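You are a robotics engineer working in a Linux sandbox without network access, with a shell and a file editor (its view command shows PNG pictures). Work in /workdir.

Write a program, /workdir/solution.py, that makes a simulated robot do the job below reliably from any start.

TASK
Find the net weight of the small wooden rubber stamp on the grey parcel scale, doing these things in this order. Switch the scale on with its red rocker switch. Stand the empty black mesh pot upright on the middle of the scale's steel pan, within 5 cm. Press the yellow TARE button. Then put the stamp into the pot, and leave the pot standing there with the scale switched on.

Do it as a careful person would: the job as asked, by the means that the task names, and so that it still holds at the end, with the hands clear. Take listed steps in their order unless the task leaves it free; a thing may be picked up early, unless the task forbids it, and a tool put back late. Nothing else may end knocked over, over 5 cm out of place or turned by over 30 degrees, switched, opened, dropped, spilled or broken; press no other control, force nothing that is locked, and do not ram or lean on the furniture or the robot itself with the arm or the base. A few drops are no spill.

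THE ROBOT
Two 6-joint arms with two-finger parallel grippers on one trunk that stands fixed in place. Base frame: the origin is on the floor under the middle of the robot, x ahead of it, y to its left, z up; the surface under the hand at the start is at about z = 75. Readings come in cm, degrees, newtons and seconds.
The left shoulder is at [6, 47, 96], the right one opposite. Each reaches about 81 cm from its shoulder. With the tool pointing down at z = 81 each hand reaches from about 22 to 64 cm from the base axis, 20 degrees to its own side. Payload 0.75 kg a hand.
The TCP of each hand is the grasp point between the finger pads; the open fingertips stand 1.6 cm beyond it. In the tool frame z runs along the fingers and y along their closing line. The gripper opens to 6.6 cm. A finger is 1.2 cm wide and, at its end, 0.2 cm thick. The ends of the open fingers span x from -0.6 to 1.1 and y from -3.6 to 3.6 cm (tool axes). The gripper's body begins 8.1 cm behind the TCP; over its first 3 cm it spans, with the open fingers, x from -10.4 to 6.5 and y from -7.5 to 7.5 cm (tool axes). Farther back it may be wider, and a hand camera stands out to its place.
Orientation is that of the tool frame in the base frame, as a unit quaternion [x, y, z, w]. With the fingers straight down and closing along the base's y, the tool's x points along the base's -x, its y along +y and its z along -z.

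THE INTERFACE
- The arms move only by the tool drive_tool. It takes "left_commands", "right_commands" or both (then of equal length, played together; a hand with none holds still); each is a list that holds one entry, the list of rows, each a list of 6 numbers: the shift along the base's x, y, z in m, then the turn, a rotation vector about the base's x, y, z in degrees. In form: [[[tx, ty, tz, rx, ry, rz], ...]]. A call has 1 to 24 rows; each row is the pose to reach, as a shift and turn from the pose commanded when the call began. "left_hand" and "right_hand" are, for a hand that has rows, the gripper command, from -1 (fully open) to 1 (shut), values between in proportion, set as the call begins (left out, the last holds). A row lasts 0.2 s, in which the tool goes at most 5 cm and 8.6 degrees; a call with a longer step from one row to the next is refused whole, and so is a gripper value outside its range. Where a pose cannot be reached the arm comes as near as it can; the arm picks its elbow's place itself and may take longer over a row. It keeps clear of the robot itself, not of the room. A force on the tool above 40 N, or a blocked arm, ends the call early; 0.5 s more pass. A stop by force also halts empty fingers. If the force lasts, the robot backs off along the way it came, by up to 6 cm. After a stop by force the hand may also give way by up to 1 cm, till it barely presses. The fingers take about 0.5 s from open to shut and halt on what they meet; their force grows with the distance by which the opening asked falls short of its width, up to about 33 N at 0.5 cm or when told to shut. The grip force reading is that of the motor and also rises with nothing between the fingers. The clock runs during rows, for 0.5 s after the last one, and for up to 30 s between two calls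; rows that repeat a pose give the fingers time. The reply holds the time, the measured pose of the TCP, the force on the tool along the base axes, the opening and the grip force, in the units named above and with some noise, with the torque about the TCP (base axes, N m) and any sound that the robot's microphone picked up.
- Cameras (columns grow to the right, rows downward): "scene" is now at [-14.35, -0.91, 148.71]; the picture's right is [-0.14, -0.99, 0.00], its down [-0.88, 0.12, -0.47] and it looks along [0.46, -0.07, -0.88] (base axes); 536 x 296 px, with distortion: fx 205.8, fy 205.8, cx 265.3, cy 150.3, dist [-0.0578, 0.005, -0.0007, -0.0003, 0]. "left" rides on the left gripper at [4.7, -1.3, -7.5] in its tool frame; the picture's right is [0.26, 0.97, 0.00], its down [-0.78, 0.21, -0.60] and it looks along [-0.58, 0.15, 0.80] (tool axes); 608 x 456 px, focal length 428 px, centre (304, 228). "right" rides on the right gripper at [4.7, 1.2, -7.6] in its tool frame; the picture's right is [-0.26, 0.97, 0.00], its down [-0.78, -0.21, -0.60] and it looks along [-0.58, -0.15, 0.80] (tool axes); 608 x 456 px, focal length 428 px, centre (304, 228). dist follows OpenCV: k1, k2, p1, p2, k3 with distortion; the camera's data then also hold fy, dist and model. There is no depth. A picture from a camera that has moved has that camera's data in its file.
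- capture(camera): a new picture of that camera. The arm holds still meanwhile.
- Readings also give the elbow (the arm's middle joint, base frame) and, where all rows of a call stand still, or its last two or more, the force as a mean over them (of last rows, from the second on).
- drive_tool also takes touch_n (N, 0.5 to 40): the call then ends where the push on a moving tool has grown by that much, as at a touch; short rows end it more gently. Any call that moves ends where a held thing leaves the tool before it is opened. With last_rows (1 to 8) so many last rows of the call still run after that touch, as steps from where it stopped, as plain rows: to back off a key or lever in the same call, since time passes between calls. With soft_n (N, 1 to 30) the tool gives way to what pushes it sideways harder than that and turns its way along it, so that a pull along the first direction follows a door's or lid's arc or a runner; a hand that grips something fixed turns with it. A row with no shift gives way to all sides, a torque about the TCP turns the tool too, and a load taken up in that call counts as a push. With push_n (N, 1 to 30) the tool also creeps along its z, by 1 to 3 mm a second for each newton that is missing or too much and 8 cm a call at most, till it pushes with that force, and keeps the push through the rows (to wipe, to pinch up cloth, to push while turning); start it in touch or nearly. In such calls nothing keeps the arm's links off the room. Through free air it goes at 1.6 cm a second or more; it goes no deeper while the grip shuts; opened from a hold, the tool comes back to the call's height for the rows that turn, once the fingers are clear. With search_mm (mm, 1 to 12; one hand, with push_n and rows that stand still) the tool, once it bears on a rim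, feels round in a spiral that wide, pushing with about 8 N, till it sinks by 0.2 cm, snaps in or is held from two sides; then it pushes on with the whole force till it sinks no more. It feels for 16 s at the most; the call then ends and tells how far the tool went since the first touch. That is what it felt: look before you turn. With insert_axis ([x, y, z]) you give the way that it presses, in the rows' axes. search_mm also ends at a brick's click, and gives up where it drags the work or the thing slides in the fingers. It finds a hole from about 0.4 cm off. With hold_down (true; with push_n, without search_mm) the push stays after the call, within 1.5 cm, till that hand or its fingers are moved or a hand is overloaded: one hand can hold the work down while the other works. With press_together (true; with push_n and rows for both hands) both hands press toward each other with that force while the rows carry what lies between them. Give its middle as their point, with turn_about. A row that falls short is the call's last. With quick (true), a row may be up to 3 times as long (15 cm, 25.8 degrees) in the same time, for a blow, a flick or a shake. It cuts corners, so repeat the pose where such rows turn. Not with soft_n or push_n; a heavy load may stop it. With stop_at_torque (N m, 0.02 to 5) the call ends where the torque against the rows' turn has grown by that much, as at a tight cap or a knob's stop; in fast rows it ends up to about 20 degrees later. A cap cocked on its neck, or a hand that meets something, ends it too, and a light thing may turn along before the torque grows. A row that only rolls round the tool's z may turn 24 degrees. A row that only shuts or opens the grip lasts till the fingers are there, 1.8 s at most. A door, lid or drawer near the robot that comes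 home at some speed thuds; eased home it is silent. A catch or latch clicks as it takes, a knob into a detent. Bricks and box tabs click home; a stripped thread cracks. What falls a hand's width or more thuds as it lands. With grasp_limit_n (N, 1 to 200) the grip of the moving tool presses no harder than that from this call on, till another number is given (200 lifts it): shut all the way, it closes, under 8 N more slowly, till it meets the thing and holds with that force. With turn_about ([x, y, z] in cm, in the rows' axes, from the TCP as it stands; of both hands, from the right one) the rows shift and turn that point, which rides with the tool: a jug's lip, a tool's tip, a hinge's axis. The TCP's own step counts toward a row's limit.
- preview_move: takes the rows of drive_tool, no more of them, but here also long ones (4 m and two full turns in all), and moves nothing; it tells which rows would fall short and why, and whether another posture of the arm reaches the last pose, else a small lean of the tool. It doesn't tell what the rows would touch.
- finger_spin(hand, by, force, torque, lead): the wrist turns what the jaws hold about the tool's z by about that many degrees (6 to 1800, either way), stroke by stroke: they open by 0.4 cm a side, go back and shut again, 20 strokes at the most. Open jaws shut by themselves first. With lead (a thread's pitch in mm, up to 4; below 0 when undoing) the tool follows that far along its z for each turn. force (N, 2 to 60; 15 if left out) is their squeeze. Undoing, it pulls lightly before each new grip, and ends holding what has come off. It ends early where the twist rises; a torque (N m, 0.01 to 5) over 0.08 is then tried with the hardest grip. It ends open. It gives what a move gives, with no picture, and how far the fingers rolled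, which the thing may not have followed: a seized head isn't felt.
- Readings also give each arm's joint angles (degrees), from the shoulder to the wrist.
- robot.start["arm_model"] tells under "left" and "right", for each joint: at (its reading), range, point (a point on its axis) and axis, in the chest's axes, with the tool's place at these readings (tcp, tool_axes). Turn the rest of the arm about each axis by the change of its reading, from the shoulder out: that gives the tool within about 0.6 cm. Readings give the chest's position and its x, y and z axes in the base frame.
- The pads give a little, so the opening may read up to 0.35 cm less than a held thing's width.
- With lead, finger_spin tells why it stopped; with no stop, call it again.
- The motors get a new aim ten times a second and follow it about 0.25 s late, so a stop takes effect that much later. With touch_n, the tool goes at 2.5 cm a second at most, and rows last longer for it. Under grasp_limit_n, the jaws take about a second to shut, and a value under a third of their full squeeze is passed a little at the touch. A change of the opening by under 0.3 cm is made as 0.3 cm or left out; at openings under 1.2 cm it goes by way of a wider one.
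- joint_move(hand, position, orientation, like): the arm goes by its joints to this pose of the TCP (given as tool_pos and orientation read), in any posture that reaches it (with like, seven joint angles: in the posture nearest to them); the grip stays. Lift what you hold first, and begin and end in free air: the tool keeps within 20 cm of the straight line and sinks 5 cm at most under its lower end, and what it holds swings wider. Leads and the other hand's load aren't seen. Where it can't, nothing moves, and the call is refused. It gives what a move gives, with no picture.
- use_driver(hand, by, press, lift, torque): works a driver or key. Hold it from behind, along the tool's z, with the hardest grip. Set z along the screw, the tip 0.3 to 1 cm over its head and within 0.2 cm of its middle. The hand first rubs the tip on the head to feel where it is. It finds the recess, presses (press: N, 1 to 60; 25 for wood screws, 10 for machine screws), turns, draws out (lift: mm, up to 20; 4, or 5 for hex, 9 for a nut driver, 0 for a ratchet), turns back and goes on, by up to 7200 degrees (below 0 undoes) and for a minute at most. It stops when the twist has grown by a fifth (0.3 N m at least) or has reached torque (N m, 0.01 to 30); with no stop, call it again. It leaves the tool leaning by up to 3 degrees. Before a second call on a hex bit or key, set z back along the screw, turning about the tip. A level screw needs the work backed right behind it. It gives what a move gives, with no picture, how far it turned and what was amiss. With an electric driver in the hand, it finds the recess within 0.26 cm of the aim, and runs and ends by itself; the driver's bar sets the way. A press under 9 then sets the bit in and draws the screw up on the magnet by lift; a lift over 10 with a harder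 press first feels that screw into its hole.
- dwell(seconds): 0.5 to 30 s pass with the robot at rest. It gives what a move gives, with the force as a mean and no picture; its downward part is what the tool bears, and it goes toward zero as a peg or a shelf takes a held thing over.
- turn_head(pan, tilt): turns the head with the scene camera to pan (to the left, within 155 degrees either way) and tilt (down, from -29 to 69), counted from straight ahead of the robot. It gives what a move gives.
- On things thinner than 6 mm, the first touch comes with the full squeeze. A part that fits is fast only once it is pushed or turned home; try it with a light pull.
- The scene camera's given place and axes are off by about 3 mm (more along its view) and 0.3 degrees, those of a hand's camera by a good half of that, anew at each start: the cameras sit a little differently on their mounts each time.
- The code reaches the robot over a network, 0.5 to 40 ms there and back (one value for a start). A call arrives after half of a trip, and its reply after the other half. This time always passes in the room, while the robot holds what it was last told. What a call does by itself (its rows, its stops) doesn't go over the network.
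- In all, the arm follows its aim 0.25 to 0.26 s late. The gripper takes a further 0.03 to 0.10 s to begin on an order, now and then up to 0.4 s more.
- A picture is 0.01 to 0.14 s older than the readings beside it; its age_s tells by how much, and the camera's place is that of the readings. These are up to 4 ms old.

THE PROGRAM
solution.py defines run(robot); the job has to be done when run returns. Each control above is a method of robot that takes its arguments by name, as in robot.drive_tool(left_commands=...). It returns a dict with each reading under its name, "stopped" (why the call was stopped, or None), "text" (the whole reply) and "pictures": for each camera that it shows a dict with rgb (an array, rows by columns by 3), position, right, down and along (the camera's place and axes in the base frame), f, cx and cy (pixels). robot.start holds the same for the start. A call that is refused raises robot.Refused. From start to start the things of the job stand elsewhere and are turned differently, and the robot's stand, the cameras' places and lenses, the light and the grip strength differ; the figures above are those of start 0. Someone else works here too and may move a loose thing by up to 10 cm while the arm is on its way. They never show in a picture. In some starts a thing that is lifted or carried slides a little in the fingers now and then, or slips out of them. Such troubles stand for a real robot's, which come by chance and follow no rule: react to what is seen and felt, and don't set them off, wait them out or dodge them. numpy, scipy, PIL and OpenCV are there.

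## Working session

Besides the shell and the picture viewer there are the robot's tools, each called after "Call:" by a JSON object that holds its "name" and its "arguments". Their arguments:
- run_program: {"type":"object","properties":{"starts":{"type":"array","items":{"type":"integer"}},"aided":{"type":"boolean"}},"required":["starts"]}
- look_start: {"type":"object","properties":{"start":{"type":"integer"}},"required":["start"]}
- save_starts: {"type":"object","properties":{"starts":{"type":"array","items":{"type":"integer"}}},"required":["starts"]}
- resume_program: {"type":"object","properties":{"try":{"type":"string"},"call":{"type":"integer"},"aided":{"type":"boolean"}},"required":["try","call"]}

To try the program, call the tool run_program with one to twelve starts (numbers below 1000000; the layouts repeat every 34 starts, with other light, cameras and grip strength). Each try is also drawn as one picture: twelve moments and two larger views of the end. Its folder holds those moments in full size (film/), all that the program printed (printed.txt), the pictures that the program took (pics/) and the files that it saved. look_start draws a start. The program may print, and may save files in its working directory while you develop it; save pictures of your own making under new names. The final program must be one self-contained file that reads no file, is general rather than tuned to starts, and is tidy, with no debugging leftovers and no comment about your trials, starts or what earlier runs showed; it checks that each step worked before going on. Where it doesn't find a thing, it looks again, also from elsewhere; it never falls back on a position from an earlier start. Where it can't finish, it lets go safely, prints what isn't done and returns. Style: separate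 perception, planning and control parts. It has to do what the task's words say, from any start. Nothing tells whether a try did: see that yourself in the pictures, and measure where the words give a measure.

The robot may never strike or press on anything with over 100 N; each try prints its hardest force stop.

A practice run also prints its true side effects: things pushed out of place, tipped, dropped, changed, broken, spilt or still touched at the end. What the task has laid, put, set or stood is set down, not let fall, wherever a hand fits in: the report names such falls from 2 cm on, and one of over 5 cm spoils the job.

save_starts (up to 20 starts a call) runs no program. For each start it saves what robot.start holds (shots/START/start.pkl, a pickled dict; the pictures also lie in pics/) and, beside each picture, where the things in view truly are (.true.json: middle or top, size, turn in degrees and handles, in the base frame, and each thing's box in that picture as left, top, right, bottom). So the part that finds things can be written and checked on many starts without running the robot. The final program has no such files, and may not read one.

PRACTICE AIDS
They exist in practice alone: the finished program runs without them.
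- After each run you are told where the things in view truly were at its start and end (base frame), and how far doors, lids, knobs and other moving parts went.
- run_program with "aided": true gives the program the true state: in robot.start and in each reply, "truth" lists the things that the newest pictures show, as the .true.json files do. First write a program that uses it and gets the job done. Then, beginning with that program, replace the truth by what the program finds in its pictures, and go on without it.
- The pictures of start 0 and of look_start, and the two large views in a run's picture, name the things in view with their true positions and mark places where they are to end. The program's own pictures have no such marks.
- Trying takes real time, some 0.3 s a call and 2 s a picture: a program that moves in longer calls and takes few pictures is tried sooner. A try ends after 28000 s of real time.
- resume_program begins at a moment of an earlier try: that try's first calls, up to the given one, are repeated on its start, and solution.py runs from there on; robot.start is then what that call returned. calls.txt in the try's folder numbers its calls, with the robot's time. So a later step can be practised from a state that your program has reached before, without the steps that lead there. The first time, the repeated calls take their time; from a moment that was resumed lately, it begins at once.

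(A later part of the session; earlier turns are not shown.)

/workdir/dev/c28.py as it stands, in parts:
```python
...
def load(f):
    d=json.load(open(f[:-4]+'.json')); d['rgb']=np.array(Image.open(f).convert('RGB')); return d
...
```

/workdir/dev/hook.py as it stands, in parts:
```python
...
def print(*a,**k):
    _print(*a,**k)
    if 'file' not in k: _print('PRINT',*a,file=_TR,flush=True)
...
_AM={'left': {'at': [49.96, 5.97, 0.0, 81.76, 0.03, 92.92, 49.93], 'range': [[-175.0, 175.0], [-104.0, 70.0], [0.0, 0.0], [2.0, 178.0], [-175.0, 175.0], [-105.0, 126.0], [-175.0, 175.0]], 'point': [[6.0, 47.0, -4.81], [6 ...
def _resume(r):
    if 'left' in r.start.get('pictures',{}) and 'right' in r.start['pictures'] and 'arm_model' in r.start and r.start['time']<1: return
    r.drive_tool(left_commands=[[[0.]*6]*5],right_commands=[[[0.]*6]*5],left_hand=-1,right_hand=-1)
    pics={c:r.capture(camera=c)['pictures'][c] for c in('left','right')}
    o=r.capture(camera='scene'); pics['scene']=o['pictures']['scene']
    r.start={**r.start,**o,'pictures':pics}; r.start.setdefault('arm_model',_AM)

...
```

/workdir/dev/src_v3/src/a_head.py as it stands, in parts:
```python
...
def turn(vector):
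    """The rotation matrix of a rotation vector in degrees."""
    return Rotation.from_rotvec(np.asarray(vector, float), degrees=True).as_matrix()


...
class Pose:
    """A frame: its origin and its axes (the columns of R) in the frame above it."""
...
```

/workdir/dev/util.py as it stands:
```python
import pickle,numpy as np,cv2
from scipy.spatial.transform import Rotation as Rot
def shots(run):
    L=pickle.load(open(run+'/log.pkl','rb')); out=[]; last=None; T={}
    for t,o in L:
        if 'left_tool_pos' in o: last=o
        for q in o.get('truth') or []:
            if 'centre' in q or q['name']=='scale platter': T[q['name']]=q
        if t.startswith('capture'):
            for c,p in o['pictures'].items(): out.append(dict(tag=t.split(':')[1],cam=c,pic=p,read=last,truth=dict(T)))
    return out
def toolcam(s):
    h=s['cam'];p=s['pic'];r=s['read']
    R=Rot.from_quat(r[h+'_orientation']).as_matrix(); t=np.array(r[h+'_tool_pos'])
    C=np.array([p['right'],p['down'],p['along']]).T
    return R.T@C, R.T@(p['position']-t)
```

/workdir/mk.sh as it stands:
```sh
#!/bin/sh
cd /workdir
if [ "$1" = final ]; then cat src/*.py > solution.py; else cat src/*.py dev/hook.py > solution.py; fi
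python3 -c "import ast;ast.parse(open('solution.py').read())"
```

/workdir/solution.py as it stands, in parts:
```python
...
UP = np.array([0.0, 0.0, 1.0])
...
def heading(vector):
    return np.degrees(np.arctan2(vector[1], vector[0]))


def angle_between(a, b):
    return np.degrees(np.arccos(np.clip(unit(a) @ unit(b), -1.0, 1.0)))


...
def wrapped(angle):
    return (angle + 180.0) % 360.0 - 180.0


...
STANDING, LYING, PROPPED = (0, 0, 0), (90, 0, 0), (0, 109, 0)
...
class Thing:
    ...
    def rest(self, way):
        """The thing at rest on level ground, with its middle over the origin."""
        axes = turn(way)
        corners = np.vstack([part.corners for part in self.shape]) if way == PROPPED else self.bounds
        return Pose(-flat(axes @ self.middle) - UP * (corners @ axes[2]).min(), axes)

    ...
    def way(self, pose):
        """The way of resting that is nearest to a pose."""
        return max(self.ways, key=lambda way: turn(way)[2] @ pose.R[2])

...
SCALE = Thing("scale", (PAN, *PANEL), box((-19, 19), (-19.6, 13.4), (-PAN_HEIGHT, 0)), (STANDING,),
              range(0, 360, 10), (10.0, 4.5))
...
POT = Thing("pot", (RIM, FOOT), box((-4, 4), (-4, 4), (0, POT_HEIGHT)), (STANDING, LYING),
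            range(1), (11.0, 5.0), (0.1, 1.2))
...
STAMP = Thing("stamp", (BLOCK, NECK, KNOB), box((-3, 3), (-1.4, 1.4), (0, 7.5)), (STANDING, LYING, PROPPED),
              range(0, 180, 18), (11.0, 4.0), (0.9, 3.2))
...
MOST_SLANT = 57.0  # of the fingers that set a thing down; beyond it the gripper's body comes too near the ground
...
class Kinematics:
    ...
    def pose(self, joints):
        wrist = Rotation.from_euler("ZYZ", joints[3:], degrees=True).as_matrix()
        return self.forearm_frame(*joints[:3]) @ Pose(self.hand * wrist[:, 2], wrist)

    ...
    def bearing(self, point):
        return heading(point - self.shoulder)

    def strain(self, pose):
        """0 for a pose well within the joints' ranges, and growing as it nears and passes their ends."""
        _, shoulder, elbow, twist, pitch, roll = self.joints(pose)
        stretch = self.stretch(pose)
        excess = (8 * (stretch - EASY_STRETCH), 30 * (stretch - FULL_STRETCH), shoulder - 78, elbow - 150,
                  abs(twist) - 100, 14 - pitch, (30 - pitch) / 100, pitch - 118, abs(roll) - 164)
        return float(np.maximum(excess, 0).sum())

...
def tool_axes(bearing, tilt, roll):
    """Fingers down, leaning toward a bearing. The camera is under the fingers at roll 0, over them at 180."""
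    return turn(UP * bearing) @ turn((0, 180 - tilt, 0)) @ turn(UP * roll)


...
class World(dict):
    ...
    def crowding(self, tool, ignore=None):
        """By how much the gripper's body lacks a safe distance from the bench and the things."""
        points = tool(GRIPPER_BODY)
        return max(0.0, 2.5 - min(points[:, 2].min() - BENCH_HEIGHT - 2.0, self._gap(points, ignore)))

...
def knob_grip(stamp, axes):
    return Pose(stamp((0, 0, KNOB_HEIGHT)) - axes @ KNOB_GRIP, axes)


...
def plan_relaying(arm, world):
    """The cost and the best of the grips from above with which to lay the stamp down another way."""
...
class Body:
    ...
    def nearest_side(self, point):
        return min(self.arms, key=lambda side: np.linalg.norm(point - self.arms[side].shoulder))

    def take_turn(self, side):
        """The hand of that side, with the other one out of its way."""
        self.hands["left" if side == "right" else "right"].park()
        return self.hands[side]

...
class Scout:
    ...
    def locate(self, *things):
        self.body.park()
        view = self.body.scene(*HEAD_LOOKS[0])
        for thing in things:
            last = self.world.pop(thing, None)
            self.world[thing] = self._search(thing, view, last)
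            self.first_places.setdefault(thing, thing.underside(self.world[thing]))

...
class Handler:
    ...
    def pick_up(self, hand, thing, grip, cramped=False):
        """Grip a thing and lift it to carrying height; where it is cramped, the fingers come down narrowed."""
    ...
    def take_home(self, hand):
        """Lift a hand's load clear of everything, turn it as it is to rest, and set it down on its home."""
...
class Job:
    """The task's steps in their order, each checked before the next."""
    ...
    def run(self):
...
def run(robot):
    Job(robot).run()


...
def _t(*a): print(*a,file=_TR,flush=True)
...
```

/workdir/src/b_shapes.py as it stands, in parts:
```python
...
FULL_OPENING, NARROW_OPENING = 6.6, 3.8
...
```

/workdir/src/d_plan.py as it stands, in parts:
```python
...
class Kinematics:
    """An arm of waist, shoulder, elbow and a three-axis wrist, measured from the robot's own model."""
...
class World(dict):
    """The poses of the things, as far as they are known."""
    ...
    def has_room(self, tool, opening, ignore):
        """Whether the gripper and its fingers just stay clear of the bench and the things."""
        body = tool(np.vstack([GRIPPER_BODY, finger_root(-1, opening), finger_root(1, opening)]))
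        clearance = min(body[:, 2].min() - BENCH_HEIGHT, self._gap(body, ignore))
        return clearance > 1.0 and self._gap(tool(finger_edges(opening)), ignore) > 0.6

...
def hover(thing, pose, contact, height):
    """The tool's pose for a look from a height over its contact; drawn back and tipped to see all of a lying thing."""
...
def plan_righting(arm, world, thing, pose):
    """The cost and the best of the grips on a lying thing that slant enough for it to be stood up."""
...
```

View /workdir/runs/051_start319/film.png

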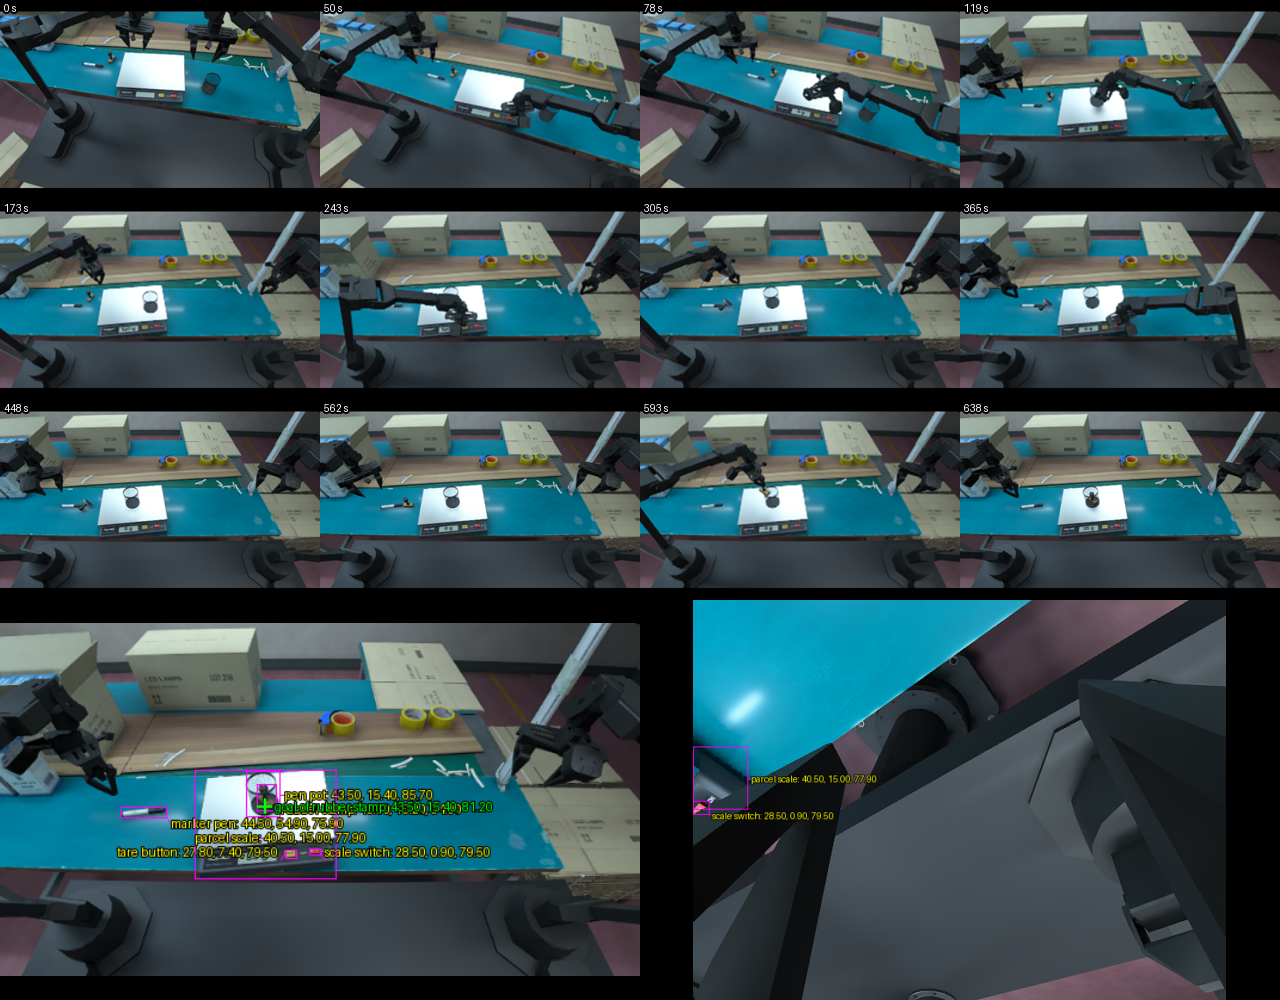

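```bash
cd /workdir && cat > dev/prop.py <<'EOF'

_run0=_run
def _run(robot):
    global awkwardness
    job=Job(robot); sc,w,b,h=job.scout,job.world,job.body,job.handler
    aw=awkwardness
    try:
        sc.locate(SCALE,POT,STAMP)
        hand=b.take_turn(b.nearest_side(w[STAMP].p)); arm=hand.arm
        def g(pose,k): return knob_grip(pose,tool_axes(heading(pose.R[:,0])+k,45,180))
        k=min((0,180),key=lambda k: arm.strain(g(w[STAMP],k))+5*w.crowding(g(w[STAMP],k),STAMP))
        h.pick_up(hand,STAMP,partial(g,k=k))
        hand.load.way=min([(0,90,0),(0,-90,0)],key=lambda y: angle_between((STAMP.rest(y)@hand.load.held.inverse).R[:,2],-UP))
        h.take_home(hand)
        sc.locate(STAMP); _t('PROP1',STAMP.way(w[STAMP]))
        off=[0,90,-90,45,-45][int(abs(robot.start['right_tool_pos'][0])*100)%5]
        awkwardness=lambda arm,world,thing,pose: abs(wrapped(heading(pose.R[:,2])-arm.bearing(pose.p)-180-off))/10
        hand=b.take_turn(hand.side)
        c,grip=plan_relaying(arm,w); h.pick_up(hand,STAMP,grip,cramped=True); h.take_home(hand)
        sc.locate(STAMP); _t('PROP2',off,STAMP.way(w[STAMP]))
    except Setback: _t('PROP failed')
    awkwardness=aw
    job.run()
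EOF
./mk.sh && cat dev/prop.py >> solution.py
```

```text
(no output)
```

Call:
{"name": "run_program", "arguments": {"starts": [1,4,9,13,20,27]}}

```text
start 1: the program ran to its end; ended at 485 s after 261 calls; force stops 0; side effects: none; picture: runs/052_start1/film.png
truly, at the start (base frame, cm): scale switch middle [59.7, -7.6, 79.5], turned to -8.0 degrees (shut -8.0, open 8.0); pen pot middle [34.5, -18.7, 79.9], turned 18.0 degrees; scale platter top [46.5, 8.4, 80.8], turned 2.0 degrees; tare button middle [53.2, -7.8, 79.5], slid to -0.0 (shut 0.0, open 0.3); rubber stamp middle [33.9, 39.4, 78.7], turned 164.0 degrees; pen pot top [34.5, -18.7, 75.4], turned 18.0 degrees; parcel scale middle [46.6, 5.4, 77.9], turned 2.0 degrees
truly, at the end (base frame, cm): scale switch middle [59.7, -7.6, 79.5], turned to 8.0 degrees (shut -8.0, open 8.0); pen pot middle [44.9, 7.7, 85.7], turned 51.0 degrees; tare button middle [53.2, -7.8, 79.5], slid to -0.0 (shut 0.0, open 0.3); rubber stamp middle [44.8, 7.7, 84.9], turned -117.0 degrees; marker pen middle [45.0, 50.0, 75.9], turned -90.0 degrees
truly, parts that move: scale switch turns from -8 (shut) to 8 (open) degrees: -8 at the start, -8 to 8 on the way, 8 at the end; tare button slides from 0 (shut) to 3 (open) mm: -0 at the start, -0 to 2.3 on the way, -0 at the end; pressure roller turns from 0 (shut) to 360 (open) degrees: 0 at the start, 0 to 0 on the way, 0 at the end; tape hub turns from 0 (shut) to 360 (open) degrees: 0 at the start, 0 to 0 on the way, 0 at the end; tape brake turns from 0 (shut) to 7 (open) degrees: -0 at the start, -0 to -0 on the way, -0 at the end
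The stamp's net weight is 35 g.

start 4: the program ran to its end; ended at 430 s after 240 calls; force stops 0; side effects: none; picture: runs/052_start4/film.png
truly, at the start (base frame, cm): scale switch middle [31.1, 23.5, 79.5], turned to -8.0 degrees (shut -8.0, open 8.0); pen pot middle [42.3, -39.7, 79.9], turned -93.0 degrees; scale platter top [41.3, 5.4, 80.8], turned 172.0 degrees; tare button middle [37.5, 22.5, 79.5], slid to -0.0 (shut 0.0, open 0.3); rubber stamp middle [42.6, 36.8, 78.7], turned -108.0 degrees; pen pot top [42.3, -39.7, 75.4], turned -93.0 degrees; parcel scale middle [41.7, 8.4, 77.9], turned 172.0 degrees; sleeve snippet middle [60.8, 28.6, 75.1], turned -90.0 degrees
truly, at the end (base frame, cm): scale switch middle [31.0, 23.5, 79.5], turned to 8.0 degrees (shut -8.0, open 8.0); pen pot middle [41.5, 5.7, 85.7], turned -70.0 degrees; scale platter top [41.3, 5.4, 80.8], turned 172.0 degrees; tare button middle [37.5, 22.5, 79.5], slid to -0.0 (shut 0.0, open 0.3); rubber stamp middle [41.7, 5.3, 84.9], turned -136.0 degrees; pen pot top [41.5, 5.7, 81.2], turned -70.0 degrees; marker pen middle [45.0, 50.0, 75.9], turned -90.0 degrees
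truly, parts that move: scale switch turns from -8 (shut) to 8 (open) degrees: -8 at the start, -8 to 8 on the way, 8 at the end; tare button slides from 0 (shut) to 3 (open) mm: -0 at the start, -0 to 2.4 on the way, -0 at the end; pressure roller turns from 0 (shut) to 360 (open) degrees: 0 at the start, 0 to 0 on the way, 0 at the end
The stamp's net weight is 35 g.

start 9: the program ran to its end; ended at 1216 s after 335 calls; force stops 0; side effects: none; picture: runs/052_start9/film.png
truly, at the start (base frame, cm): scale switch middle [33.5, 17.6, 79.5], turned to -8.0 degrees (shut -8.0, open 8.0); pen pot middle [47.9, -29.4, 79.9], turned 147.0 degrees; scale platter top [46.7, 1.7, 80.8], turned -178.0 degrees; tare button middle [39.9, 17.9, 79.5], slid to -0.0 (shut 0.0, open 0.3); rubber stamp middle [34.7, 30.5, 78.7], turned -165.0 degrees; parcel scale middle [46.6, 4.7, 77.9], turned -178.0 degrees; sleeve snippet middle [60.8, 28.6, 75.1], turned -90.0 degrees
truly, at the end (base frame, cm): scale switch middle [33.4, 17.6, 79.5], turned to 8.0 degrees (shut -8.0, open 8.0); pen pot middle [45.2, 3.1, 85.7], turned -130.0 degrees; tare button middle [39.9, 17.9, 79.5], slid to -0.0 (shut 0.0, open 0.3); rubber stamp middle [34.3, 29.0, 77.2], turned 61.0 degrees; marker pen middle [45.0, 50.0, 75.9], turned -90.0 degrees
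truly, parts that move: scale switch turns from -8 (shut) to 8 (open) degrees: -8 at the start, -8 to 8 on the way, 8 at the end; tare button slides from 0 (shut) to 3 (open) mm: -0 at the start, -0 to 2.9 on the way, -0 at the end; pressure roller turns from 0 (shut) to 360 (open) degrees: 0 at the start, 0 to 0 on the way, 0 at the end; tape hub turns from 0 (shut) to 360 (open) degrees: 0 at the start, 0 to 0 on the way, 0 at the end
Setback: the pot has slipped out of the fingers.
Setback: the fingers have no room at the stamp.
Setback: the fingers have no room at the stamp.
Setback: the fingers have no room at the stamp.
Setback: the fingers have no room at the stamp.
Setback: the fingers have no room at the stamp.
Setback: the fingers have no room at the stamp.
Setback: the fingers have no room at the stamp.
Setback: the fingers have no room at the stamp.
Setback: the fingers have no room at the stamp.
Setback: the fingers have no room at the stamp.
Setback: the fingers have no room at the stamp.
Setback: the fingers have no room at the stamp.
Setback: the fingers have no room at the stamp.
Setback: the fingers have no room at the stamp.
Not done: putting the stamp into the pot.

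start 13: the program ran to its end; ended at 747 s after 372 calls; force stops 0; side effects: none; picture: runs/052_start13/film.png
truly, at the start (base frame, cm): scale switch middle [28.5, 1.0, 79.5], turned to -8.0 degrees (shut -8.0, open 8.0); pen pot middle [40.0, -18.7, 79.9], turned 36.0 degrees; scale platter top [43.5, 15.3, 80.8], turned -84.0 degrees; tare button middle [27.8, 7.4, 79.5], slid to -0.0 (shut 0.0, open 0.3); rubber stamp middle [51.7, 44.4, 78.7], turned -11.0 degrees; pen pot top [40.0, -18.7, 75.4], turned 36.0 degrees; parcel scale middle [40.5, 15.0, 77.9], turned -84.0 degrees; sleeve snippet middle [60.8, 33.6, 75.1], turned -90.0 degrees
truly, at the end (base frame, cm): scale switch middle [28.5, 0.9, 79.5], turned to 8.0 degrees (shut -8.0, open 8.0); pen pot middle [41.1, 13.7, 85.7], turned 51.0 degrees; scale platter top [43.5, 15.3, 80.8], turned -84.0 degrees; tare button middle [27.8, 7.4, 79.5], slid to -0.0 (shut 0.0, open 0.3); rubber stamp middle [41.3, 13.4, 84.9], turned 43.0 degrees; marker pen middle [45.0, 55.0, 75.9], turned -90.0 degrees; parcel scale middle [40.5, 15.0, 77.9], turned -84.0 degrees
truly, parts that move: scale switch turns from -8 (shut) to 8 (open) degrees: -8 at the start, -8 to 8 on the way, 8 at the end; tare button slides from 0 (shut) to 3 (open) mm: -0 at the start, -0 to 3 on the way, -0 at the end; short carton flap turns from 0 (shut) to 120 (open) degrees: 120 at the start, 120 to 120 on the way, 120 at the end
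Setback: the stamp isn't where it was seen.
The stamp's net weight is 35 g.

start 20: the program ran to its end; ended at 432 s after 257 calls; force stops 0; side effects: none; picture: runs/052_start20/film.png
truly, at the start (base frame, cm): pen pot middle [46.3, -30.3, 79.9], turned -168.0 degrees; scale platter top [55.0, 0.4, 80.9], turned 117.0 degrees; rubber stamp middle [34.7, 30.9, 78.7], turned 116.0 degrees; daylight lamp box middle [55.3, 91.0, 86.3], turned -87.0 degrees; marker pen middle [45.0, 50.0, 75.9], turned -90.0 degrees; long carton flap middle [65.7, 99.0, 105.2], turned to 120.0 degrees (shut 0.0, open 120.0); daylight lamp box middle [55.5, 104.0, 86.3], turned -94.0 degrees
truly, at the end (base frame, cm): pen pot middle [53.1, 1.9, 85.8], turned -132.0 degrees; scale platter top [55.0, 0.4, 80.9], turned 117.0 degrees; rubber stamp middle [53.5, 1.7, 85.1], turned 61.0 degrees; pen pot top [53.1, 1.9, 81.3], turned -132.0 degrees; marker pen middle [45.0, 50.0, 75.9], turned -90.0 degrees
truly, parts that move: long carton flap turns from 0 (shut) to 120 (open) degrees: 120 at the start, 120 to 120 on the way, 120 at the end; pressure roller turns from 0 (shut) to 360 (open) degrees: 0 at the start, 0 to 0 on the way, 0 at the end; scale switch turns from -8 (shut) to 8 (open) degrees: -8 at the start, -8 to 8 on the way, 8 at the end; tare button slides from 0 (shut) to 3 (open) mm: -0 at the start, -0 to 1.6 on the way, -0 at the end; tape hub turns from 0 (shut) to 360 (open) degrees: 0 at the start, 0 to 0 on the way, 0 at the end; tape brake turns from 0 (shut) to 7 (open) degrees: -0 at the start, -0 to -0 on the way, -0 at the end
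The stamp's net weight is 35 g.

start 27: the program ran to its end; ended at 550 s after 287 calls; force stops 0; side effects: none; picture: runs/052_start27/film.png
truly, at the start (base frame, cm): scale switch middle [30.3, 15.4, 79.5], turned to -8.0 degrees (shut -8.0, open 8.0); pen pot middle [43.3, -33.0, 79.9], turned -112.0 degrees; scale platter top [40.9, -2.4, 80.8], turned 173.0 degrees; tare button middle [36.8, 14.6, 79.5], slid to -0.0 (shut 0.0, open 0.3); rubber stamp middle [47.0, 35.0, 78.7], turned 132.0 degrees; pen pot top [43.3, -33.0, 75.4], turned -112.0 degrees; parcel scale middle [41.3, 0.6, 77.9], turned 173.0 degrees; sleeve offcut middle [61.3, -30.6, 74.5], turned -90.0 degrees
truly, at the end (base frame, cm): scale switch middle [30.3, 15.4, 79.5], turned to 8.0 degrees (shut -8.0, open 8.0); pen pot middle [40.1, -0.5, 85.7], turned -78.0 degrees; scale platter top [40.9, -2.4, 80.8], turned 173.0 degrees; tare button middle [36.8, 14.6, 79.5], slid to -0.0 (shut 0.0, open 0.3); rubber stamp middle [40.3, -1.0, 84.9], turned -143.0 degrees; pen pot top [40.1, -0.5, 81.2], turned -78.0 degrees; marker pen middle [40.0, 55.0, 75.9], turned -90.0 degrees; sleeve offcut middle [55.5, -56.0, 75.1], turned -90.0 degrees; sleeve offcut middle [58.2, -49.8, 75.0], turned -89.0 degrees
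truly, parts that move: scale switch turns from -8 (shut) to 8 (open) degrees: -8 at the start, -8 to 8 on the way, 8 at the end; tare button slides from 0 (shut) to 3 (open) mm: -0 at the start, -0 to 2.5 on the way, -0 at the end; pressure roller turns from 0 (shut) to 360 (open) degrees: 0 at the start, 0 to 0 on the way, 0 at the end; tape hub turns from 0 (shut) to 360 (open) degrees: 0 at the start, 0 to 0 on the way, 0 at the end
Setback: the pot isn't where it was seen.
The stamp's net weight is 35 g.
```

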